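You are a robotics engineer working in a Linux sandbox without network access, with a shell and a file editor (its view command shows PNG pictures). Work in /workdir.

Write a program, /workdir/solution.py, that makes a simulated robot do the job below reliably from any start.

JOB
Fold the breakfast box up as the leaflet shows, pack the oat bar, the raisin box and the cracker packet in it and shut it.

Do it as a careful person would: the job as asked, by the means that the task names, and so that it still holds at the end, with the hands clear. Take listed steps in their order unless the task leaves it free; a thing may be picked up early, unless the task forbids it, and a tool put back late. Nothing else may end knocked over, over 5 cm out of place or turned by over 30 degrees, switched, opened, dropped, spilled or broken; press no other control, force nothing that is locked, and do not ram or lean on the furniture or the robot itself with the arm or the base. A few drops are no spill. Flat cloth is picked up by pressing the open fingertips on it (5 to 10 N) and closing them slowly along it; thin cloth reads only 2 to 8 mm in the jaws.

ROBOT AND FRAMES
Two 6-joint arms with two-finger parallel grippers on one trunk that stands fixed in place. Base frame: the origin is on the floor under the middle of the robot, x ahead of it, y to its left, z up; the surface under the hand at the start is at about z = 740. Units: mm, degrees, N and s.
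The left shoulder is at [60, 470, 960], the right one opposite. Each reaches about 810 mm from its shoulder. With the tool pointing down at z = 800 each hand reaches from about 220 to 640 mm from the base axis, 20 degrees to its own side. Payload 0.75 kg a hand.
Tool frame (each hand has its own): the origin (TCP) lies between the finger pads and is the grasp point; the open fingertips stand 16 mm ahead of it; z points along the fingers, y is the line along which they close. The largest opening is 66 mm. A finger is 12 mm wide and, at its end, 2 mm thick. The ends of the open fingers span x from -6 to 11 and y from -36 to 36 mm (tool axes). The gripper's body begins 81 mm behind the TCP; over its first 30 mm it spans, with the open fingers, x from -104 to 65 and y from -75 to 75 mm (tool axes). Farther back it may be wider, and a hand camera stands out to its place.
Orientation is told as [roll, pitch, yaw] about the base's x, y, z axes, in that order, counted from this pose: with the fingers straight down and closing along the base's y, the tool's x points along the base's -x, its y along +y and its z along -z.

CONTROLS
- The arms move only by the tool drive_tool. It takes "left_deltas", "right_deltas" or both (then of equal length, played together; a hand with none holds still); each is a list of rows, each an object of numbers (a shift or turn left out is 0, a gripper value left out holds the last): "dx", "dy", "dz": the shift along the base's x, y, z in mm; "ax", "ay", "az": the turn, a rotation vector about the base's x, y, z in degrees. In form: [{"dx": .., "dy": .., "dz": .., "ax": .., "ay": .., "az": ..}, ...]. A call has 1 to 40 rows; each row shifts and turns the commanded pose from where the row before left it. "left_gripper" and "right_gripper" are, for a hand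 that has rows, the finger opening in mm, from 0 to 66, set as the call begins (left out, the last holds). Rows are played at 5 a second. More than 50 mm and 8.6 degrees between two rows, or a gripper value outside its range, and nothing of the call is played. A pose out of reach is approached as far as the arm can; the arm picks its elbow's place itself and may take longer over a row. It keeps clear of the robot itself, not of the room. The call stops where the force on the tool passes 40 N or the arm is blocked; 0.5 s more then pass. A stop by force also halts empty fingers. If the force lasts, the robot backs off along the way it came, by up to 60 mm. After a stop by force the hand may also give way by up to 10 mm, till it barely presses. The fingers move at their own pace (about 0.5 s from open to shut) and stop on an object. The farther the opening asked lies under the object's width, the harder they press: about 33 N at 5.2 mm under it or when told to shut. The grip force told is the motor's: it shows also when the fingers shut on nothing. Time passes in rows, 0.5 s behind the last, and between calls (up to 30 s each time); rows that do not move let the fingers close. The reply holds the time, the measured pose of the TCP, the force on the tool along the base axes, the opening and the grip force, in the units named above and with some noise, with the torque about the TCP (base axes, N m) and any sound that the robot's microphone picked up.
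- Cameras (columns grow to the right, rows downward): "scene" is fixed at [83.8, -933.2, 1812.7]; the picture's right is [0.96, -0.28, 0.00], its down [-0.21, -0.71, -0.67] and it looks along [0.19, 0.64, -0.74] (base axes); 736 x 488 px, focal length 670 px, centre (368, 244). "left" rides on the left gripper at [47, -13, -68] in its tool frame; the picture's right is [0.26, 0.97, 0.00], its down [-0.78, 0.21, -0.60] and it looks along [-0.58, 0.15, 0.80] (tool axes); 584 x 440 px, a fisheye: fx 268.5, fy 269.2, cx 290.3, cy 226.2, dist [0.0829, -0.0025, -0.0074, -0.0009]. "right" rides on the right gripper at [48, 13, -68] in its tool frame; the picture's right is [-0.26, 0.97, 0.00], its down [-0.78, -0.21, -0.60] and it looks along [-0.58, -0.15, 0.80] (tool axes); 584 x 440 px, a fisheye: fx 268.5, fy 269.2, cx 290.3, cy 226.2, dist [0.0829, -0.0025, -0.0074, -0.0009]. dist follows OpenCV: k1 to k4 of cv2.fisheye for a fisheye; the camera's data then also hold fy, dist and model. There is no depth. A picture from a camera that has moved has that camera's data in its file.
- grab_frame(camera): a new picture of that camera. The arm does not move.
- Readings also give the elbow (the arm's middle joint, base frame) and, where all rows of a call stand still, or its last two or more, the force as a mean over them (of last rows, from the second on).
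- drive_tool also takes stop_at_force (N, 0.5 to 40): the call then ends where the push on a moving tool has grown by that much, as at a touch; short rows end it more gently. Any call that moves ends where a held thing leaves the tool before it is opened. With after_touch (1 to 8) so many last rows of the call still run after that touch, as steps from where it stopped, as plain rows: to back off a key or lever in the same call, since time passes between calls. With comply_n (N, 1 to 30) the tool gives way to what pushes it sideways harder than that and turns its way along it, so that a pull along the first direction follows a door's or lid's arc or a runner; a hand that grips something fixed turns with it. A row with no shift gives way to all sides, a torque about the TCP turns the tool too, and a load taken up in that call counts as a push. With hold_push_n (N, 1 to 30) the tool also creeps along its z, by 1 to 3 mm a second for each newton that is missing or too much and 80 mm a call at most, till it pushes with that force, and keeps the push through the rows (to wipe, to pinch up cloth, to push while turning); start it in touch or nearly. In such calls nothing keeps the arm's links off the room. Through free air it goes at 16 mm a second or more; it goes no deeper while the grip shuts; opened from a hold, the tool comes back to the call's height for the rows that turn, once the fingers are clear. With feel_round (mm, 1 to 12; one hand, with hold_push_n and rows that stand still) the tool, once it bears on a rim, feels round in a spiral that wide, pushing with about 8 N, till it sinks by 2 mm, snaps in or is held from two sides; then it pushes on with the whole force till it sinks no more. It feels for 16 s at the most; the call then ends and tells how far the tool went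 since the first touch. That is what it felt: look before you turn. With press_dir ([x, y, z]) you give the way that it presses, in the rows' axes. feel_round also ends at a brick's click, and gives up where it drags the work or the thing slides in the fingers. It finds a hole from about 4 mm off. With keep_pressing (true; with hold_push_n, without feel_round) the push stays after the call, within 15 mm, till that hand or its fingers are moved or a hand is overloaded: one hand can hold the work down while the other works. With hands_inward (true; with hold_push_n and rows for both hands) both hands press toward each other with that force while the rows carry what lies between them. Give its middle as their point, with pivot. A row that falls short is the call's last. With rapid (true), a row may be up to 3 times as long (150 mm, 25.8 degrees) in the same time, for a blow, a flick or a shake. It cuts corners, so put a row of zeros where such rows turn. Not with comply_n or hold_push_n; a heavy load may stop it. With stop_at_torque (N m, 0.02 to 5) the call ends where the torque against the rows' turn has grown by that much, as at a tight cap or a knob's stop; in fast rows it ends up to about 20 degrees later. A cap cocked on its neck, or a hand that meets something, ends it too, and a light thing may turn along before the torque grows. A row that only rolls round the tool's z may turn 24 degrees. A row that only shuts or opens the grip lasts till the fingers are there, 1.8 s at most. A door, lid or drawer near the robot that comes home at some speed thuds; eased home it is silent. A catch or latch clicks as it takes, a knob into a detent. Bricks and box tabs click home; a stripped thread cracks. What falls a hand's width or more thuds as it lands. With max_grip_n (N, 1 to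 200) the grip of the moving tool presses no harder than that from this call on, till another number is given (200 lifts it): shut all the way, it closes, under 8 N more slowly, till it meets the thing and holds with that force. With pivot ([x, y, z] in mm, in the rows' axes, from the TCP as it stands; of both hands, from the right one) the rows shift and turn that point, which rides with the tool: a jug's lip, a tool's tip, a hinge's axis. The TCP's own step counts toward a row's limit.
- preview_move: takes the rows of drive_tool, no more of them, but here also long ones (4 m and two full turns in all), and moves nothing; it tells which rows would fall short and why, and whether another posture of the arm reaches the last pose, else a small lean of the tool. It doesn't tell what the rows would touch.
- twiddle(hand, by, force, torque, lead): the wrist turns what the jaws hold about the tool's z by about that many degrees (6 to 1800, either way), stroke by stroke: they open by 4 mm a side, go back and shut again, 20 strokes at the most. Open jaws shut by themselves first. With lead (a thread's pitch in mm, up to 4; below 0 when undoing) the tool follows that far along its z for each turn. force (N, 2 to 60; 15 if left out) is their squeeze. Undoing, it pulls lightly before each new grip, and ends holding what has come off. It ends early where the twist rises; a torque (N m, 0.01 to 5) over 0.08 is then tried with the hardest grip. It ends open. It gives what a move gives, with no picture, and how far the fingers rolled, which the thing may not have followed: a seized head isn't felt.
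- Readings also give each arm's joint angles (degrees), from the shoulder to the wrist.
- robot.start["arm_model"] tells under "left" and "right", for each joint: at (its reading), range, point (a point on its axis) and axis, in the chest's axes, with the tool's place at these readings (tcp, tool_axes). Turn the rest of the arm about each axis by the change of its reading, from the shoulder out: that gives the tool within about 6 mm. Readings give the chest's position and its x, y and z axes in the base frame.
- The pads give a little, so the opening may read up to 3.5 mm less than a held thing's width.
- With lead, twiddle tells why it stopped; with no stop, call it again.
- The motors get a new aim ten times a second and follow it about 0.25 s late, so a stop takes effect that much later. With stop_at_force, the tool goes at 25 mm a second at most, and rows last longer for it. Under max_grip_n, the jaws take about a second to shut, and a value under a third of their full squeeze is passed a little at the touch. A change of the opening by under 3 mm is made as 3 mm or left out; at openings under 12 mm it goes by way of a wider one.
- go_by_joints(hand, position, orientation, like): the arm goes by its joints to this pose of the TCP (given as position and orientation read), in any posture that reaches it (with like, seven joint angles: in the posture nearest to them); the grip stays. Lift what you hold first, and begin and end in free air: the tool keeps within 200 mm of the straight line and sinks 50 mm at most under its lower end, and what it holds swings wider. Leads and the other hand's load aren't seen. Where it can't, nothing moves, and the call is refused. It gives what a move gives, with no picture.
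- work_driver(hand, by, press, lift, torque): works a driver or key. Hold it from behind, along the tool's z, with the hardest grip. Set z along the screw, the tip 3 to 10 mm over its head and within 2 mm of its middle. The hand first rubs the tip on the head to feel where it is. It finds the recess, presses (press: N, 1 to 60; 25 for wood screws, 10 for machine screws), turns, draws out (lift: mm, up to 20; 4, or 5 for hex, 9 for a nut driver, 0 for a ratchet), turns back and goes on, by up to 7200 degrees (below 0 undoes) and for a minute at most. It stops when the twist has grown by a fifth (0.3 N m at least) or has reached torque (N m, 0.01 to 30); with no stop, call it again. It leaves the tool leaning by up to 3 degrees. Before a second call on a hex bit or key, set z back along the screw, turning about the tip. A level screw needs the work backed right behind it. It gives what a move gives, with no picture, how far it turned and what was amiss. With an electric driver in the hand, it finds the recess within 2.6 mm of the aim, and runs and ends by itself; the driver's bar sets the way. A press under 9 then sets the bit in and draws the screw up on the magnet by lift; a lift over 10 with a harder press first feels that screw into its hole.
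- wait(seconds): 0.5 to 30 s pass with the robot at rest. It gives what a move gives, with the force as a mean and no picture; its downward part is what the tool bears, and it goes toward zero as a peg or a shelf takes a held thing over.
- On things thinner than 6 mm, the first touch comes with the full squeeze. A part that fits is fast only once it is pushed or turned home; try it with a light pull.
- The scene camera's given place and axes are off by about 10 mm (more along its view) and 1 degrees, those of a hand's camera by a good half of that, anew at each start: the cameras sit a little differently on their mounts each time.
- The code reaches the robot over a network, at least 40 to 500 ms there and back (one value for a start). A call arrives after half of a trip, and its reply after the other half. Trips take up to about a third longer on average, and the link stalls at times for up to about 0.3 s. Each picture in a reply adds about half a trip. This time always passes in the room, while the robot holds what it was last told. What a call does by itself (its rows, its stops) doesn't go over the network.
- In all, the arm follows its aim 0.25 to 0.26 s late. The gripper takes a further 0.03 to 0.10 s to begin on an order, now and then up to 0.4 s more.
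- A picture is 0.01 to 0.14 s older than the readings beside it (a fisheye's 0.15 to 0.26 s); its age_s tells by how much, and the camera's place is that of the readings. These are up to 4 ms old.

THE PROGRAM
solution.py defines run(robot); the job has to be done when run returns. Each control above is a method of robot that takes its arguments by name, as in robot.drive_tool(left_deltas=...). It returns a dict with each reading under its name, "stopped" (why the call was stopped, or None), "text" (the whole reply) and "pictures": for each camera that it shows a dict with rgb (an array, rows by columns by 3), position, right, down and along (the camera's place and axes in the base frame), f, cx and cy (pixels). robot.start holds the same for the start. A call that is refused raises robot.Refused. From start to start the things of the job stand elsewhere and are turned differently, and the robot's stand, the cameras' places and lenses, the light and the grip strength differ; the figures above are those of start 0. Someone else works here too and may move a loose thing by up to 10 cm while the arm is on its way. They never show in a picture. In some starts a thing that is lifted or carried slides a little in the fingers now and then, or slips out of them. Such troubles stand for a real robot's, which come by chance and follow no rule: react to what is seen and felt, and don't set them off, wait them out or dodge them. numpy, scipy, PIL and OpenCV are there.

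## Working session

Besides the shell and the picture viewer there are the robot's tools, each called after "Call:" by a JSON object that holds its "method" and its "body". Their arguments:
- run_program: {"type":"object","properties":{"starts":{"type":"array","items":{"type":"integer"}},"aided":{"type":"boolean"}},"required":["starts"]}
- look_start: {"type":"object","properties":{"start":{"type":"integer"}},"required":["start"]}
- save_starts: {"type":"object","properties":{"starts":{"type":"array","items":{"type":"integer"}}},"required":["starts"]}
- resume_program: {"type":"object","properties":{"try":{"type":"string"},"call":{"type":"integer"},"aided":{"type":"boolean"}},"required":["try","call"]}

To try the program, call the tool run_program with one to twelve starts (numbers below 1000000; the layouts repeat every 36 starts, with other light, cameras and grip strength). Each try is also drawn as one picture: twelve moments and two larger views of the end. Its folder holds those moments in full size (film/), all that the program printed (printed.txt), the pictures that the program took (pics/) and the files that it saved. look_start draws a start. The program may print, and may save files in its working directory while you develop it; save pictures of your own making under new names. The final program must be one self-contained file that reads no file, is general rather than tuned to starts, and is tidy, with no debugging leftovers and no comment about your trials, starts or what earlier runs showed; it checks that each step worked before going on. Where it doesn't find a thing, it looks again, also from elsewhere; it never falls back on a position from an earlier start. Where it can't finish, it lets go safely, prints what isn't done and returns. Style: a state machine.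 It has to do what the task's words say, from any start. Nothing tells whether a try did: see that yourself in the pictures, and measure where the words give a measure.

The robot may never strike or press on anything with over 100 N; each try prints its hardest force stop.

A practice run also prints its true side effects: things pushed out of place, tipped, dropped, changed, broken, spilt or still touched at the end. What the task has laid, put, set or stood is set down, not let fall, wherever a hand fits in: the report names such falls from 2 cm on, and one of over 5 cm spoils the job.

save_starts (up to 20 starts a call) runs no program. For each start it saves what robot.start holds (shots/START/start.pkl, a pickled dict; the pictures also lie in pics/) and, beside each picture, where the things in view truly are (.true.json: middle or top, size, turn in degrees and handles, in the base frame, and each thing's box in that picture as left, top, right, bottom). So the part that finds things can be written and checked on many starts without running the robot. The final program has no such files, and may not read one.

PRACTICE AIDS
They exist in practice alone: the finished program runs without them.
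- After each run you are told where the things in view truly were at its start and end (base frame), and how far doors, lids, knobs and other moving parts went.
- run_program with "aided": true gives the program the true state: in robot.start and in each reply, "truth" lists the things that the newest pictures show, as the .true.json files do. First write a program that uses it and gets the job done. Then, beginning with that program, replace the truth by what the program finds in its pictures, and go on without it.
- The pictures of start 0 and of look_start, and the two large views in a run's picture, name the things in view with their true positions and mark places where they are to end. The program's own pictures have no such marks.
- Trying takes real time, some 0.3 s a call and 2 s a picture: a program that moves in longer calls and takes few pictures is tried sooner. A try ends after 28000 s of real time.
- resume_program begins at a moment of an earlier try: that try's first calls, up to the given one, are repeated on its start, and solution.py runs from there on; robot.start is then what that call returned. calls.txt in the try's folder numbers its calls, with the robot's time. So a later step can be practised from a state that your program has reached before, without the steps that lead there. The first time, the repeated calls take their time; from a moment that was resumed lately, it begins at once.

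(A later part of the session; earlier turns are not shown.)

```bash
cd /workdir; cat dev/parts/4_est.py dev/parts/5_rig.py
```

```text
# ---------------------------------------------------------------- the estimate

SEEN_AGAINST_CARD = [name for name in CREASES if name.endswith((" ear", "tuck"))]


class World:
    """Gaussian estimate of the arms' errors, the box's place and its crease angles."""

    # For each arm: its base, its joints' zeros, their sag under gravity and its camera's mount.
    ARM_SPREAD = [4, 4, 4, 0.4, 0.4, 0.4] + [1.5, 1, 1, 4, 3, 3] + [0.4, 0.4] + [5, 5, 5, 0.7, 0.7, 0.7]
    PICTURE_SPREAD = [0.5, 0.5, 0.5, 0.12, 0.12, 0.12]
    ARM = {"left": slice(0, 20), "right": slice(20, 40)}
    BOX, ANGLES = slice(40, 43), slice(43, 43 + len(CREASES))

    def __init__(self):
        spread = self.ARM_SPREAD * 2 + [100, 100, 20] + [0.05] * len(CREASES)
        self.x = np.zeros(len(spread))
        self.cov = np.diag(np.square(spread, dtype=float))

    def place(self):
        return self.x[self.BOX].copy()

    def box(self, x=None):
        return on_table(*(self.x if x is None else x)[self.BOX])

    def angles(self, x=None):
        return dict(zip(CREASES, (self.x if x is None else x)[self.ANGLES]))

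    def index(self, crease):
        return self.ANGLES.start + CREASES.index(crease)

    def arm_error(self, hand, q, x):
        error = x[self.ARM[hand]]
        base = pose(position=shoulder(hand)) @ twist(error[:6]) @ pose(position=-shoulder(hand))
        return base, error[6:12] + np.r_[0, error[12:14], 0, 0, 0] * weight_torques(hand, q)

    def tool(self, hand, q, x=None):
        """True pose of the tool at these joint readings."""
        base, offsets = self.arm_error(hand, q, self.x if x is None else x)
        return base @ forward(hand, q + offsets)

    def readings_for(self, hand, tool, near):
        """Joint readings at which the tool truly has this pose; None out of reach."""
        base, offsets = self.arm_error(hand, near, self.x)
        q = joints_for(hand, inverse(base) @ tool, near + offsets)
        return None if q is None else q - self.arm_error(hand, q, self.x)[1]

    def camera(self, picture, x=None):
        x = self.x if x is None else x
        return self.tool(picture.hand, picture.joints, x) @ MOUNT[picture.hand] @ twist(x[self.ARM[picture.hand]][14:])

    def loosen(self, shift, turn):
        self.cov[self.BOX, self.BOX] += np.diag(np.square([shift, shift, turn]))

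    def loose_creases(self):
        return [name for name in CREASES if self.cov[self.index(name), self.index(name)] > 0.01]

    def set_crease(self, name, angle, spread):
        i = self.index(name)
        self.x[i] = angle
        self.cov[i, :] = self.cov[:, i] = 0
        self.cov[i, i] = spread ** 2

    def coverage(self, pictures):
        """A function that tells how well the box, at a place and with an outline, covers the card seen."""
        views = [(picture, inverse(self.camera(picture))) for picture in pictures]
        return lambda place, outline: sum(card_covered(picture, apply(to_camera @ on_table(*place), outline))
                                          for picture, to_camera in views)

    def search(self, pictures, middle, span):
        """The best place for the box within a span (x, y, yaw) round the middle."""
        coverage, outline = self.coverage(pictures), box_outline(self.angles())
        grid = middle + span * np.mgrid[-1:1:5j, -1:1:7j, -1:1:5j].reshape(3, -1).T
        starts = sorted(grid, key=lambda place: -coverage(place, outline))[:4]
        fits = [climb(lambda place: coverage(place, outline), start, (24, 24, 6), 3) for start in starts]
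        return max(fits, key=lambda fit: fit[1])[0]

    def sketch(self, pictures, doubts):
        """Rough place of the box; each crease in doubt (expected, least, most) is set to its best angle."""
        coverage, place, angles = self.coverage(pictures), self.place(), self.angles()
        angles.update({name: doubt[0] for name, doubt in doubts.items()})
        cameras = [self.camera(picture) for picture in pictures]

        def support(name, angle):
            tried = {**angles, name: angle}
            value = coverage(place, box_outline(tried)) - 0.2 * abs(angle - doubts[name][0])
            if name in SEEN_AGAINST_CARD:
                value += 25 * sum(rim_shown(picture, inverse(on_table(*place)) @ camera, tried, name)
                                  for picture, camera in zip(pictures, cameras))
            return value

        for _ in range(2 if doubts else 1):
            outline = box_outline(angles)
            place = climb(lambda at: coverage(at, outline) - 0.1 * np.abs(at - self.place()) @ (4, 4, 12),
                          place, (12, 12, 4), 3)[0]
            for name, (_, least, most) in doubts.items():
                angles[name] = max(np.arange(least, most + 1.0, 3.0), key=lambda angle: support(name, angle))
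        for name in doubts:
            self.set_crease(name, angles[name], 1.0 if name in SEEN_AGAINST_CARD else 6.0)
        return place

    def edge_slopes(self, pictures, k, x, reach, panels):
        """Errors of the edges matched in picture k, and their slopes along the unknowns."""
        picture, own = pictures[k], slice(len(self.x) + 6 * k, len(self.x) + 6 * k + 6)

        def view(values):
            return inverse(self.box(values)) @ self.camera(picture, values) @ twist(values[own])

        camera, angles, small = view(x), self.angles(x), 0.01
        edges = find_edges(picture, camera, angles, reach, panels)
        errors = edge_errors(picture, camera, angles, edges)
        by_camera = np.column_stack([edge_errors(picture, camera @ twist(small * axis), angles, edges) - errors
                                     for axis in np.eye(6)]) / small
        slopes = np.zeros((len(errors), len(x)))
        for i in np.r_[self.ARM[picture.hand], self.BOX, own]:
            change = inverse(camera) @ view(x + small * np.eye(len(x))[i])
            slopes[:, i] = by_camera @ np.r_[change[:3, 3], logm(change[:3, :3])] / small
        for name in self.loose_creases():
            turned = {**angles, name: angles[name] + small}
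            slopes[:, self.index(name)] = (edge_errors(picture, camera, turned, edges) - errors) / small
        return errors, slopes

    def refine(self, pictures, place, panels=NAMES, reaches=(12, 8, 5, 3, 3)):
        """Fit the box's edges, beginning at a place. The fit is kept, and True returned, if enough edges agree."""
        count, wobble = len(self.x), np.tile(self.PICTURE_SPREAD, len(pictures))
        prior = np.diag(np.r_[np.zeros(count), wobble ** -2.0])
        prior[:count, :count] = np.linalg.inv(self.cov)
        mean = np.r_[self.x, 0 * wobble]
        x = mean.copy()
        x[self.BOX] = place
        for reach in reaches:
            errors, slopes = map(np.concatenate, zip(*[self.edge_slopes(pictures, k, x, reach, panels)
                                                       for k in range(len(pictures))]))
            step, scale = np.zeros(len(x)), reach / 4
            for _ in range(6):
                weight = 1 / (1 + ((errors + slopes @ step) / scale) ** 2) / max(scale, 1.2) ** 2
                normal = slopes.T @ (slopes * weight[:, None]) + prior
                step = -np.linalg.solve(normal, slopes.T @ (weight * errors) + prior @ (x - mean))
            x = x + step
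        agreeing = (np.abs(errors + slopes @ step) < 1.2).sum()
        self.fit = (agreeing, len(errors))
        if agreeing < max(20, 0.6 * len(errors)):
            return False
        self.x, self.cov = x[:count], np.linalg.inv(normal)[:count, :count]
        return True

    def observe(self, pictures, doubts=None, panels=NAMES):
        """Bring the estimate in line with new pictures; False if the box is not made out in them."""
        place = self.sketch(pictures, doubts or {})
        moved = np.abs(place - self.place()) / (1, 1, 0.25)
        if moved.max() > 12:
            self.loosen(moved.max(), moved.max() / 4)
        return self.refine(pictures, place, panels)


# ---------------------------------------------------------------- moving the arms

ROW_KEYS = ("dx", "dy", "dz", "ax", "ay", "az")
NO_PUSH = np.zeros(3)
FULL_GRIP = 200


def told_pose(reply, hand):
    rotation = Rotation.from_euler("xyz", reply[hand + "_orientation"], degrees=True).as_matrix()
    return pose(rotation @ TOOL_DOWN, reply[hand + "_position"])


def row(step):
    return dict(zip(ROW_KEYS, map(float, step)))


class Arm:
    """Keeps one arm's command, and learns how far sag and friction leave the arm behind it."""

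    def __init__(self, hand, reply):
        self.hand = hand
        self.read(reply)
        self.command, self.aim = told_pose(reply, hand), self.q
        self.slip, self.push = np.zeros(6), NO_PUSH
        # The lag has a fixed part, the sag of shoulder and elbow, and the friction of each joint.
        self.lag = np.r_[np.zeros(6), -0.8, -0.5, 0.08, 0.8, 0.55, 0.2, 0.25, 0.2]
        self.cov = np.diag(np.square([3, 3, 4, 0.7, 0.7, 0.7, 0.4, 0.4, 0.05, 0.25, 0.2, 0.08, 0.08, 0.08]))
        terms = self.terms(self.q)
        self.lag[:6] = -np.linalg.solve(terms[:, :6], terms @ self.lag)

    def read(self, reply):
        told = np.delete(reply[self.hand + "_joint angles"], 2)
        q = joints_for(self.hand, told_pose(reply, self.hand), told)
        self.q = q if q is not None and abs(q - told).max() < 0.6 else told
        self.width = reply[self.hand + "_width"]
        self.force = np.array(reply[self.hand + "_wrist_force"])

    def jacobian(self, q):
        points, axes, tool = arm_frames(self.hand, q)
        return np.hstack([np.radians(np.cross(axes, tool[:3, 3] - points)), axes]).T, tool

    def terms(self, q):
        jacobian, tool = self.jacobian(q)
        fixed = np.eye(6)
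        fixed[3:, 3:] = tool[:3, :3]
        return np.hstack([fixed, (jacobian * weight_torques(self.hand, q))[:, 1:3], jacobian * self.slip])

    def command_for(self, q, push):
        """The command under which the arm comes to these joint readings and pushes with this force."""
        self.slip, self.aim = np.clip(self.slip + (q - self.aim) / 0.2, -1, 1), q
        jacobian, tool = self.jacobian(q)
        lead = self.terms(q) @ self.lag + jacobian @ (jacobian[:3].T @ push / STIFFNESS)
        return pose(expm(lead[3:]) @ tool[:3, :3], tool[:3, 3] + lead[:3])

    def learn(self):
        """Correct the lag by where the arm has come to rest in free air."""
        terms, (jacobian, tool) = self.terms(self.q), self.jacobian(self.q)
        miss = gap(tool, self.command) - terms @ self.lag
        if np.linalg.norm(miss[:3]) > 7:
            self.cov[:6, :6] += np.diag(miss ** 2)
        play = np.diag(np.square(0.06 + 0.35 * self.lag[8:] * (2 - abs(self.slip))))
        noise = jacobian @ play @ jacobian.T + np.diag([0.3] * 3 + [0.01] * 3)
        gain = self.cov @ terms.T @ np.linalg.inv(terms @ self.cov @ terms.T + noise)
        self.lag = self.lag + gain @ miss
        self.cov = self.cov - gain @ terms @ self.cov + np.diag([0.05] * 3 + [0.002] * 3 + [0] * 8)

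    def restart(self):
        """Take up the command anew, after the robot has set it to where the arm is."""
        self.aim, self.slip = self.q, np.zeros(6)
        self.command = self.command_for(self.q, -self.force)
        self.cov[:6, :6] += np.diag([9] * 3 + [0.3] * 3)


class Rig:
    """Moves the hands to true poses; most arguments are dicts by hand."""

    def __init__(self, robot):
        self.robot, self.reply, self.world = robot, robot.start, World()
        self.arms = {hand: Arm(hand, robot.start) for hand in HANDS}
        self.goal = {hand: self.at(hand) for hand in HANDS}
        self.clicks = 0

    def at(self, hand):
        return self.world.tool(hand, self.arms[hand].q)

    def picture(self, hand):
        arm = self.arms[hand]
        return Picture(self.robot.grab_frame(camera=hand)["pictures"][hand], hand, arm.q, arm.width)

    def joints(self, hand, tool):
        """Joint readings for a pose, in the usual posture; None out of reach."""
        q = self.world.readings_for(hand, tool, USUAL_JOINTS)
        if q is not None and q[4] < 0:
            q = q * (1, 1, 1, 1, -1, 1) + (0, 0, 0, 180, 0, 180)
        return None if q is None else np.r_[q[:3], wrap(q[3:])]

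    def margin(self, hand, tools):
        return min(joint_margin(self.joints(hand, tool)) for tool in tools)

    def clear_of_robot(self, hand, tools):
        """Whether the robot itself finds the hand's way through these poses in reach."""
        poses = [told_pose(self.reply, hand)] + [forward(hand, self.joints(hand, tool)) for tool in tools]
        rows = [row(gap(a, b)) for a, b in zip(poses, poses[1:])]
        return "fall short" not in self.robot.preview_move(**{hand + "_deltas": rows})["text"]

    def drive(self, **arguments):
        """One call of the robot; returns why it was stopped, if it was."""
        self.reply = self.robot.drive_tool(**arguments)
        self.clicks += self.reply["text"].count("click")
        for arm in self.arms.values():
            arm.read(self.reply)
            if self.reply["stopped"]:
                arm.restart()
        return self.reply["stopped"]

    def rows_for(self, paths, rest, push):
        """Rows that lead the hands along their paths together, while their pushes change to the given ones."""
        count, joints = max(map(len, paths.values())), {}
        for hand, path in paths.items():
            joints[hand] = [self.arms[hand].aim]
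            for tool in path + path[-1:] * (count + rest - len(path)):
                joints[hand].append(self.world.readings_for(hand, tool, joints[hand][-1]))
                if joint_margin(joints[hand][-1]) < 0:
                    raise Setback(f"the {hand} hand cannot reach its goal")
        rows = {hand: [] for hand in paths}
        for k in range(1, count + rest + 1):
            steps = {}
            for hand in paths:
                arm = self.arms[hand]
                force = arm.push + (push.get(hand, arm.push) - arm.push) * min(1, k / count)
                command = arm.command_for(joints[hand][k], force)
                steps[hand], arm.command = gap(arm.command, command), command
            parts = 1 + int(max(max(np.linalg.norm(step[:3]) / 49.5, np.linalg.norm(step[3:]) / 8.5)
                                for step in steps.values()))
            for hand in paths:
                rows[hand] += [row(steps[hand] / parts)] * parts
        for hand in paths:
            self.arms[hand].push = push.get(hand, self.arms[hand].push)
        return rows

    def play(self, paths, grip, rest, push, options):
        rows = self.rows_for(paths, rest, push)
        openings = {hand + "_gripper": float(np.clip(width, 0, OPEN)) for hand, width in grip.items()}
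        if grip:
            openings["max_grip_n"] = FULL_GRIP
        for first in range(0, max(map(len, rows.values())), 40):
            deltas = {hand + "_deltas": rows[hand][first:first + 40] for hand in rows}
            if self.drive(**deltas, **openings, **options):
                break
        return self.reply["stopped"]

    def go(self, goals, grip=None, push=None, rest=0, step=40.0, turn=7.0, **options):
        """Move straight through a pose or a list of poses. Card that slips from the jaws does not end the move."""
        paths = {}
        for hand, tools in goals.items():
            tools = [self.goal[hand]] + (tools if isinstance(tools, list) else [tools])
            paths[hand] = [tool for a, b in zip(tools, tools[1:]) for tool in between(a, b, step, turn)]
        for _ in range(3):
            stopped = self.play(paths, grip or {}, rest, push or {}, options)
            if not stopped:
                self.goal.update({hand: path[-1] for hand, path in paths.items()})
                return
            if "left the tool" not in stopped:
                break
            for hand in HANDS:
                path = paths.get(hand, [self.goal[hand]])
                paths[hand] = path[np.argmin([np.linalg.norm(gap(self.at(hand), tool)) for tool in path]):]
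        raise Setback(stopped)

    def glide(self, goals, **options):
        """Move through free air, and see to it that the hands arrive."""
        self.go(goals, rest=1, **options)
        for allowed in (40, 25, 16):
            misses = {hand: np.linalg.norm(gap(self.at(hand), self.goal[hand])[:3]) for hand in goals}
            for hand, miss in misses.items():
                if miss > allowed:
                    self.arms[hand].restart()
                    raise Setback(f"the {hand} hand fell short")
                self.arms[hand].learn()
            if max(misses.values()) < 6:
                return
            self.go({hand: self.goal[hand] for hand in goals}, rest=1)

    def route(self, hand, tool, height):
        """Poses that lead up to a height, across by way of the joints, and down to the goal."""
        up, over = (raised(end, max(0, TABLE + height - apply(end, TIP)[2])) for end in (self.goal[hand], tool))
        first, last = self.joints(hand, up), self.joints(hand, over)
        if first is None or last is None:
            raise Setback(f"the {hand} hand cannot reach its goal")
        count = int(max(abs(last - first).max() / 6, np.linalg.norm(gap(up, over)[:3]) / 40)) + 1
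        across = []
        for share in np.arange(1, count) / count:
            tool_here = self.world.tool(hand, first + (last - first) * share)
            level = (1 - share) * apply(up, TIP)[2] + share * apply(over, TIP)[2]
            across.append(raised(tool_here, level - apply(tool_here, TIP)[2]))
        return [up] + across + [over, tool]

    def travel(self, goals, height, **options):
        self.glide({hand: self.route(hand, tool, height) for hand, tool in goals.items()},
                   push=dict.fromkeys(goals, NO_PUSH), step=45, turn=8, **options)

    def jaws(self, hand, width, force=FULL_GRIP):
        """Set the opening, and wait till the fingers are there or press with the force."""
        stopped = self.drive(**{hand + "_deltas": [{"dx": 0.0}], hand + "_gripper": float(width)}, max_grip_n=force)
        if stopped and "left the tool" not in stopped:
            raise Setback(stopped)

    def press(self, hand, force):
        """Trim the downward push till the hand feels this force."""
        arm = self.arms[hand]
        for _ in range(2):
            if abs(force - arm.force[2]) > 3.5:
                self.go({hand: self.goal[hand]}, push={hand: arm.push - Z * np.clip(force - arm.force[2], -8, 12)})

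    def insist(self, hand, most=22):
        """Raise the push till the hand is at its goal."""
        arm = self.arms[hand]
        for _ in range(2):
            miss = gap(self.at(hand), self.goal[hand])[:3]
            if np.linalg.norm(miss) > 3:
                jacobian = arm.jacobian(arm.q)[0][:3]
                force = arm.push + 0.8 * np.linalg.solve((jacobian / STIFFNESS) @ jacobian.T + 0.25 * np.eye(3), miss)
                self.go({hand: self.goal[hand]}, push={hand: force * min(1, most / np.linalg.norm(force))})

    def drag(self, tool_at, start, end, force):
        """Press on something flat and take it along; tool_at(place, height) gives the hands' poses."""
        first, last = tool_at(start, 0), tool_at(end, 0)
        way = np.subtract(end, start)
        self.glide(tool_at(start, 8), step=10)
        self.go(first, push=dict.fromkeys(first, -force * Z), step=4, rest=1)
        levels = {hand: gap(first[hand], self.at(hand))[2] for hand in first}
        count = int(max(np.linalg.norm(way[:2]) / 8, abs(way[2]) / 1.5)) + 3
        stages = [tool_at(start + way * share, 0) for share in np.arange(1, count + 1) / count]
        push = {hand: force * (0.6 * unit(gap(first[hand], last[hand])[:3] + 1e-6) - Z) for hand in first}
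        for part in (stages[:2], stages[2:]):
            self.go({hand: [raised(stage[hand], levels[hand]) for stage in part] for hand in first}, push=push)
        self.go(tool_at(end, 45), push=dict.fromkeys(first, NO_PUSH))
```

```bash
cd /workdir; sed -n 1,440p dev/parts/6_job.py
```

```text
# ---------------------------------------------------------------- the job

# Places of the box (x, y, yaw) at which the hands reach its parts.
SIDE_PLACE = {"near": (400, -55, 0), "far": (376, -52, 0)}
FRONT_PLACE = (382, -45, 0)
LID_PLACE = (386, 150, 0)
PLACE_TOLERANCE = (10, 14, 4)
WORK_AREAS = [rectangle((395, -200, 0), 340, 670), rectangle((388, 50, 0), 276, 500)]
WALL = 48.3
LID_FLAP = 39.6
BACK_CREASE = (0, -101.6, CARD / 2)
LOCKED_FRONT = {"front": 89.5, "top": 80.5, "inner": 99.0}

# Views (x, y, height, heading, lean, aside) from which the box and the packets are sought.
BOX_VIEWS = [{"left": (350, 230, 230, -90, 15), "right": (330, -190, 260, 0, 0)},
             {"left": (300, 90, 190, -45, 15), "right": (380, -350, 180, 90, 12)},
             {"left": (420, 110, 170, -120, 20), "right": (300, -270, 170, 40, 15)},
             {"left": (330, 60, 210, 0, 0, -22), "right": (400, -330, 220, -20, -10, 10)}]
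PACKET_VIEWS = [(330, 230, 270, 0, -5), (430, 330, 240, -90, -5), (400, 150, 230, -20, 10), (330, 330, 220, 0, -15),
                (420, 60, 200, -90, 15, -15)]
# Views of the blank at its first place that make the estimate of the arms sharp.
GAUGING_VIEWS = [{"left": (370, 120, 110, 0, 10, -15), "right": (380, -330, 130, 90, 30)},
                 {"left": (420, 150, 120, -90, 35), "right": (340, -240, 120, 0, 15, 10)},
                 {"left": (390, 110, 130, 90, -25), "right": (420, -260, 150, 90, -5, -15)},
                 {"left": (350, 130, 120, -30, -15), "right": (390, -230, 130, -90, -25)},
                 {"left": (400, 140, 140, -90, 5, 20), "right": (350, -260, 110, 60, 10, 20)}]

STEPS = {"find_box": "finding the box", "make_room": "moving the packets aside", "lay_out": "laying the blank out",
         "side_walls": "the side walls", "ears": "the ears", "front_wall": "the front wall",
         "move_tray": "moving the tray", "back_wall": "the back wall", "wings": "the lid's wings",
         "tuck": "the lid's flap", "pack": "packing", "shut": "shutting the lid"}


def wall_grip(hand="left", end="near", height=25):
    """A hand's pose astride a side wall, in the box frame."""
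    return slanted((96.5 * ENDS[end], -30 * SIDE[hand], height), 35 * SIDE[hand], X * SIDE[hand])


class Job(Rig):
    """The state machine. Each state returns the name of the next one."""

    def __init__(self, robot):
        super().__init__(robot)
        self.state, self.attempts = "find_box", Counter()
        self.doubts, self.packets = {}, {}
        self.fresh = self.alarmed = False

    def run(self):
        try:
            while self.state != "done":
                self.step()
            print("The box is folded, packed and shut.")
        except GiveUp as reason:
            self.let_go()
            left = list(STEPS.values())[list(STEPS).index(self.state):]
            print(f"Gave up ({reason}). Not done: {', '.join(left)}.")

    def step(self):
        try:
            self.state = getattr(self, self.state)()
        except (Setback, self.robot.Refused) as reason:
            self.attempt("setbacks at " + STEPS[self.state], 8)
            print(f"Setback at {STEPS[self.state]}: {reason}")
            self.let_go()

    def attempt(self, name, limit):
        """Count a try; returns how many went before it."""
        self.attempts[name] += 1
        if self.attempts[name] > limit:
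            raise GiveUp(f"{name}: {limit} tries")
        return self.attempts[name] - 1

    def let_go(self):
        """Open the fingers a little, and draw the hands back and up."""
        self.goal = {hand: self.at(hand) for hand in HANDS}
        self.fresh = False
        for hand in HANDS:
            back = self.goal[hand] @ pose(position=-40 * Z)
            clear = raised(back, max(0, TABLE + self.headroom() - apply(back, TIP)[2]))
            try:
                self.jaws(hand, min(OPEN, self.arms[hand].width + 14))
                self.go({hand: [back, clear]}, push={hand: NO_PUSH}, step=20)
            except (Setback, self.robot.Refused):
                self.goal[hand] = self.at(hand)

    # -------------------------------------------------------------- looking

    def angle(self, crease):
        return self.world.angles()[crease]

    def headroom(self):
        """A height at which the fingertips pass over the box."""
        return max(110, box_outline(self.world.angles())[:, 2].max() + 45)

    def expect(self, doubts):
        """Note that the hands are about to change these creases: (expected, least, most) for each."""
        self.doubts.update(doubts)
        self.fresh = False

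    def lookouts(self, turn):
        """Poses from which the hands see the whole box; each turn gives other ones."""
        rear = {"wings": -340, "tuck": -430}.get(self.state, -190)
        height, aside = max(200, self.headroom()), (0, -50, 40)[turn % 3]
        box = self.world.box()
        return {"left": box @ slanted((aside, 190, height), -20, X),
                "right": box @ slanted((aside, rear, height), 20, -X)}

    def survey(self):
        """Measure the box's place and the creases in doubt, unless nothing has been touched since the last time."""
        for turn in range(4):
            if self.fresh:
                return
            self.travel(self.lookouts(turn), self.headroom(), grip=dict.fromkeys(HANDS, OPEN))
            pictures = [self.picture(hand) for hand in HANDS]
            self.world.loosen(10, 3)
            for name in self.world.loose_creases():
                self.world.set_crease(name, self.angle(name), 1.0 if name in SEEN_AGAINST_CARD else 3.0)
            if turn:
                self.world.loosen(60, 15)
                self.world.x[World.BOX] = self.world.search(pictures, self.world.place(), (100, 100, 20))
            if self.world.observe(pictures, self.doubts):
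                self.doubts, self.fresh = {}, True
        if not self.fresh:
            raise Setback("the box is not made out")

    def glance(self, hand):
        """Make sure, from close by, that the box is still where it was, unless that has just been measured anew."""
        if self.alarmed:
            self.alarmed = False
            return
        pictures = [self.picture(hand)]
        place, before = self.world.sketch(pictures, {}), self.world.place()
        coverage, outline = self.world.coverage(pictures), box_outline(self.world.angles())
        if np.abs((place - before) / (1, 1, 0.25)).max() > 12 and \
                coverage(place, outline) - coverage(before, outline) > 600:
            self.alarmed = True
            raise Setback("the box has been moved")

    def seek_packet(self, name):
        """Find a packet, first where it was last seen, and measure its place from close by."""
        def look(view):
            self.travel({"left": view}, self.headroom(), grip={"left": OPEN})
            return name in self.note_packets(self.picture("left"))

        if name in self.packets and look(self.view_of(self.packets.pop(name))):
            return
        for view in PACKET_VIEWS:
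            if look(facing(*view)):
                rough = self.packets.pop(name)
                if not look(self.view_of(rough)):
                    self.packets[name] = rough
                return
        raise Setback(f"the {name} is not found")

    def view_of(self, place):
        """A pose from which the left camera looks down on a place."""
        away = np.subtract(place[:2], shoulder("left")[:2])
        reach = np.linalg.norm(away)
        spot = shoulder("left")[:2] + unit(away) * min(reach, 540)
        return facing(max(spot[0], 290), spot[1], max(130, self.headroom()), bearing(away),
                      np.interp(reach, (450, 680), (-8, 15)))

    def note_packets(self, picture):
        """Note the place of each packet that is new in the picture or has clearly moved; returns their names."""
        seen = []
        for name, packet in PACKETS.items():
            place, fit = find_packet(picture, self.world.camera(picture), packet)
            if name in self.packets:
                news = fit > 0.88 and np.linalg.norm(place[:2] - self.packets[name][:2]) > 20
            else:
                news = fit > 0.65 and place[1] > -150
            if news:
                self.packets[name] = place
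                seen.append(name)
        return seen

    def footprint(self, name, margin, place=None):
        packet = PACKETS[name]
        return rectangle(self.packets[name] if place is None else place,
                         packet.length + 2 * margin, packet.width + 2 * margin)

    def box_footprint(self, place=None):
        box = self.world.box() if place is None else on_table(*place)
        return apply(box, box_outline(self.world.angles()))[:, :2]

    # -------------------------------------------------------------- the states

    def find_box(self):
        self.attempt("finding the box", 3)
        sightings = Counter()
        for views in BOX_VIEWS:
            self.travel({hand: facing(*view) for hand, view in views.items()}, 150, grip=dict.fromkeys(HANDS, OPEN))
            for hand in reversed(HANDS):
                pictures = [self.picture(hand)]
                if not sightings:
                    self.world.x[World.BOX] = self.world.search(pictures, np.array([390, -125, 0]), (100, 160, 28))
                if self.world.observe(pictures):
                    sightings[hand] += 1
        return "make_room" if min(sightings[hand] for hand in HANDS) >= 2 else "find_box"

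    def make_room(self):
        return "make_room" if self.shift_a_packet() else "lay_out"

    def lay_out(self):
        self.survey_blank()
        if not self.lies_at(SIDE_PLACE["near"]):
            self.attempt("laying the blank out", 6)
            self.drag_blank(SIDE_PLACE["near"])
            return "lay_out"
        for views in GAUGING_VIEWS:
            self.travel({hand: facing(*view) for hand, view in views.items()}, 110)
            for hand in HANDS:
                self.world.observe([self.picture(hand)])
        self.fresh = False
        return "side_walls"

    def side_walls(self):
        self.survey()
        for end in ENDS:
            if self.angle(end + " side") < 80:
                self.attempt(end + " side wall", 10)
                if not self.lies_at(SIDE_PLACE[end]):
                    self.move_box(SIDE_PLACE[end])
                else:
                    self.fold_side(end)
                return "side_walls"
        return "ears"

    def ears(self):
        self.survey()
        for hand, pair in (("right", "back"), ("left", "front")):
            for end in ENDS:
                if self.angle(f"{end} {pair} ear") < 72:
                    self.attempt(f"{end} {pair} ear", 6)
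                    if not self.lies_at(FRONT_PLACE):
                        self.move_box(FRONT_PLACE)
                    else:
                        self.fold_ear(hand, end, f"{end} {pair} ear")
                    return "ears"
        return "front_wall"

    def front_wall(self):
        self.survey()
        front, top, inner = (self.angle(name) for name in ("front", "top", "inner"))
        if front > 80 and (self.clicks >= 2 or self.attempts["pressing the tabs home"] >= 3):
            for name, angle in LOCKED_FRONT.items():
                self.world.set_crease(name, angle, 0.05)
            return "move_tray"
        self.attempt("front wall", 14)
        if not self.lies_at(FRONT_PLACE):
            self.move_box(FRONT_PLACE)
        elif front < 10 and 2 * front + top + inner < 5:
            self.expect({"inner": (9, 0, 30)})
            self.nip("left", "inner", 0, 45.3, inside=11, lean=12)
        elif top + inner < 35:
            self.break_wall_top()
        else:
            self.attempt("pressing the tabs home", 8)
            self.lock_front()
        return "front_wall"

    def move_tray(self):
        self.survey()
        if self.lies_at(LID_PLACE):
            return "back_wall"
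        self.attempt("moving the tray", 8)
        if not self.shift_a_packet():
            self.move_box(LID_PLACE)
        return "move_tray"

    def back_wall(self):
        self.survey()
        if self.attempts["raised back wall"] and self.angle("back") > 14:
            return "wings"
        self.attempt("back wall", 8)
        if not self.lies_at(LID_PLACE):
            self.move_box(LID_PLACE)
        elif self.angle("back") + self.angle("lid") < 7:
            self.break_back_wall()
        else:
            self.raise_back_wall()
            self.attempts["raised back wall"] += 1
        return "back_wall"

    def wings(self):
        self.survey()
        for end in ENDS:
            if self.angle(end + " wing") < 82:
                self.attempt(end + " wing", 12)
                if not self.lies_at(LID_PLACE, slack=1.2):
                    self.move_box(LID_PLACE)
                elif self.angle(end + " wing") < 8:
                    self.start_wing(end)
                else:
                    self.fold_wing(end)
                return "wings"
        return "tuck"

    def tuck(self):
        self.survey()
        if self.angle("back") < 12:
            return "back_wall"
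        if self.angle("tuck") > 48:
            return "pack"
        self.attempt("the lid's flap", 6)
        if not self.lies_at(LID_PLACE):
            self.move_box(LID_PLACE)
        else:
            self.fold_tuck()
        return "tuck"

    def pack(self):
        self.survey()
        for name in PACKETS:
            if not self.is_packed(name):
                self.attempt("packing the " + name, 6)
                self.seek_packet(name)
                if not self.is_packed(name):
                    self.move_packet(name, raised(on_table(*self.berth(name)), CARD))
                self.fresh = False
                return "pack"
        return "shut"

    def shut(self):
        self.survey()
        if self.angle("back") > 78 and self.angle("back") + self.angle("lid") > 174:
            return "done"
        self.attempt("shutting the lid", 6)
        if not self.lies_at(LID_PLACE, slack=1.5) and self.angle("back") + self.angle("lid") < 60:
            self.move_box(LID_PLACE)
        else:
            self.shut_lid()
        return "shut"

    # -------------------------------------------------------------- moving the box

    def lies_at(self, place, slack=1.0):
        return (np.abs(self.world.place() - place) < slack * np.array(PLACE_TOLERANCE)).all()

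    def survey_blank(self):
        """Measure the flat blank's place, wherever on the table it lies."""
        self.travel({hand: facing(*view) for hand, view in BOX_VIEWS[1].items()}, 110)
        pictures = [self.picture(hand) for hand in HANDS]
        self.world.loosen(10, 3)
        if not self.world.observe(pictures):
            self.world.loosen(60, 15)
            self.world.x[World.BOX] = self.world.search(pictures, self.world.place(), (100, 100, 20))
            if not self.world.observe(pictures):
                raise Setback("the box is not made out")

    def pressing_pose(self, hand, points, width):
        """A function of a point and a height: the fingertips press there, leaning as far as reach needs."""
        def tool(point, height, lean):
            away = bearing(np.mean(points, 0) - shoulder(hand)[:2])
            return seated(facing(*point, 0, away if lean else 0, lean), width, height)

        for lean in (0, 15, 25, 33, 41, 48):
            if self.margin(hand, [tool(point, height, lean) for point in points for height in (0, 110)]) > 8:
                return lambda point, height: tool(point, height, lean)
        raise Setback(f"the {hand} hand cannot reach its goal")

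    def drag_blank(self, target):
        start = self.world.place()
        across = np.clip(400 - apply(self.world.box(), (0, -165, 0))[0], -70, 70)
        spots = {"left": (0, 170, 0), "right": (across, -165, 0)}
        poses = {hand: self.pressing_pose(hand, [apply(on_table(*place), spot)[:2] for place in (start, target)], 10)
                 for hand, spot in spots.items()}

        def tool_at(place, height):
            return {hand: poses[hand](apply(on_table(*place), spots[hand])[:2], CARD + height) for hand in HANDS}

        self.expect({})
        self.travel(tool_at(start, 40), 110, grip=dict.fromkeys(HANDS, 10))
        self.glance("left")
        self.drag(tool_at, start, target, 8)
        self.world.x[World.BOX] = target

    def take_wall(self, hand, grip):
        tool = self.world.box() @ grip
        self.travel({hand: raised(tool, 55)}, self.headroom(), grip={hand: 34})
        self.glance(hand)
        self.glide({hand: tool}, step=20)
        self.jaws(hand, 0)

    def leave_wall(self, hand):
        self.go({hand: self.goal[hand]}, push={hand: NO_PUSH})
        self.jaws(hand, 34)
        self.go({hand: raised(self.goal[hand], 70)})

    def move_box(self, target):
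        """Slide the box by its near side wall if that stands, and else under the fingertips."""
        if self.angle("near side") < 70:
            return self.drag_blank(target)
        self.expect({})
        self.take_wall("left", wall_grip())
        self.go({"left": on_table(*target) @ wall_grip()}, step=15, turn=3, rest=1)
        self.world.x[World.BOX] = target
        self.leave_wall("left")

    # -------------------------------------------------------------- moving the packets

    def in_the_way(self, name, place=None):
        areas = WORK_AREAS + [np.vstack([self.box_footprint(), self.box_footprint(SIDE_PLACE["near"])])]
        return any(overlap(self.footprint(name, 0, place), area) for area in areas)

    def crowded(self, name, outline):
        """Whether an outline on the table meets another packet or a wall of the box."""
        walls = [panel[:, :2] for crease, panel in zip(NAMES, np.split(box_outline(self.world.angles()), OUTLINE_STARTS))
                 if crease in ("near side", "far side", "front", "inner") or crease.endswith("back ear")]
        walls = [apply(self.world.box(), [(*corner, 0) + shift for corner in wall for shift in 2 * np.array([X, Y, -X, -Y])])[:, :2]
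                 for wall in walls if self.angle("front") > 60]
        others = [self.footprint(other, 0) for other in self.packets if other != name]
        return any(overlap(outline, thing) for thing in walls + others)

    def berth(self, name):
        x, y, yaw = PACKETS[name].berth
        return np.r_[apply(self.world.box(), (x, y, 0))[:2], yaw + self.world.place()[2]]

    def is_packed(self, name):
        """Whether the packet lies in the tray and leaves room for those that come after it."""
        if name not in self.packets:
            return False
        corners = np.column_stack([self.footprint(name, 0), np.full(4, TABLE)])
        later = list(PACKETS)[list(PACKETS).index(name) + 1:]
        return np.abs(apply(inverse(self.world.box()), corners)[:, :2]).max() < 83 and \
            not any(overlap(corners[:, :2], self.footprint(other, 7, self.berth(other))) for other in later)

    def shift_a_packet(self):
        """Move one packet out of the room that the box needs; False if none is left in it."""
        if not self.packets or self.state == "move_tray":
            for name in PACKETS:
                self.seek_packet(name)
        blocking = [name for name in PACKETS if name not in self.packets or self.in_the_way(name)]
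        if not blocking:
            return False
        name = min(blocking, key=lambda n: np.linalg.norm(self.packets.get(n, shoulder("left"))[:2] - shoulder("left")[:2]))
        self.attempt("moving the " + name, 8)
        self.seek_packet(name)
        if self.in_the_way(name):
            self.move_packet(name, on_table(*self.free_spot(name)))
```

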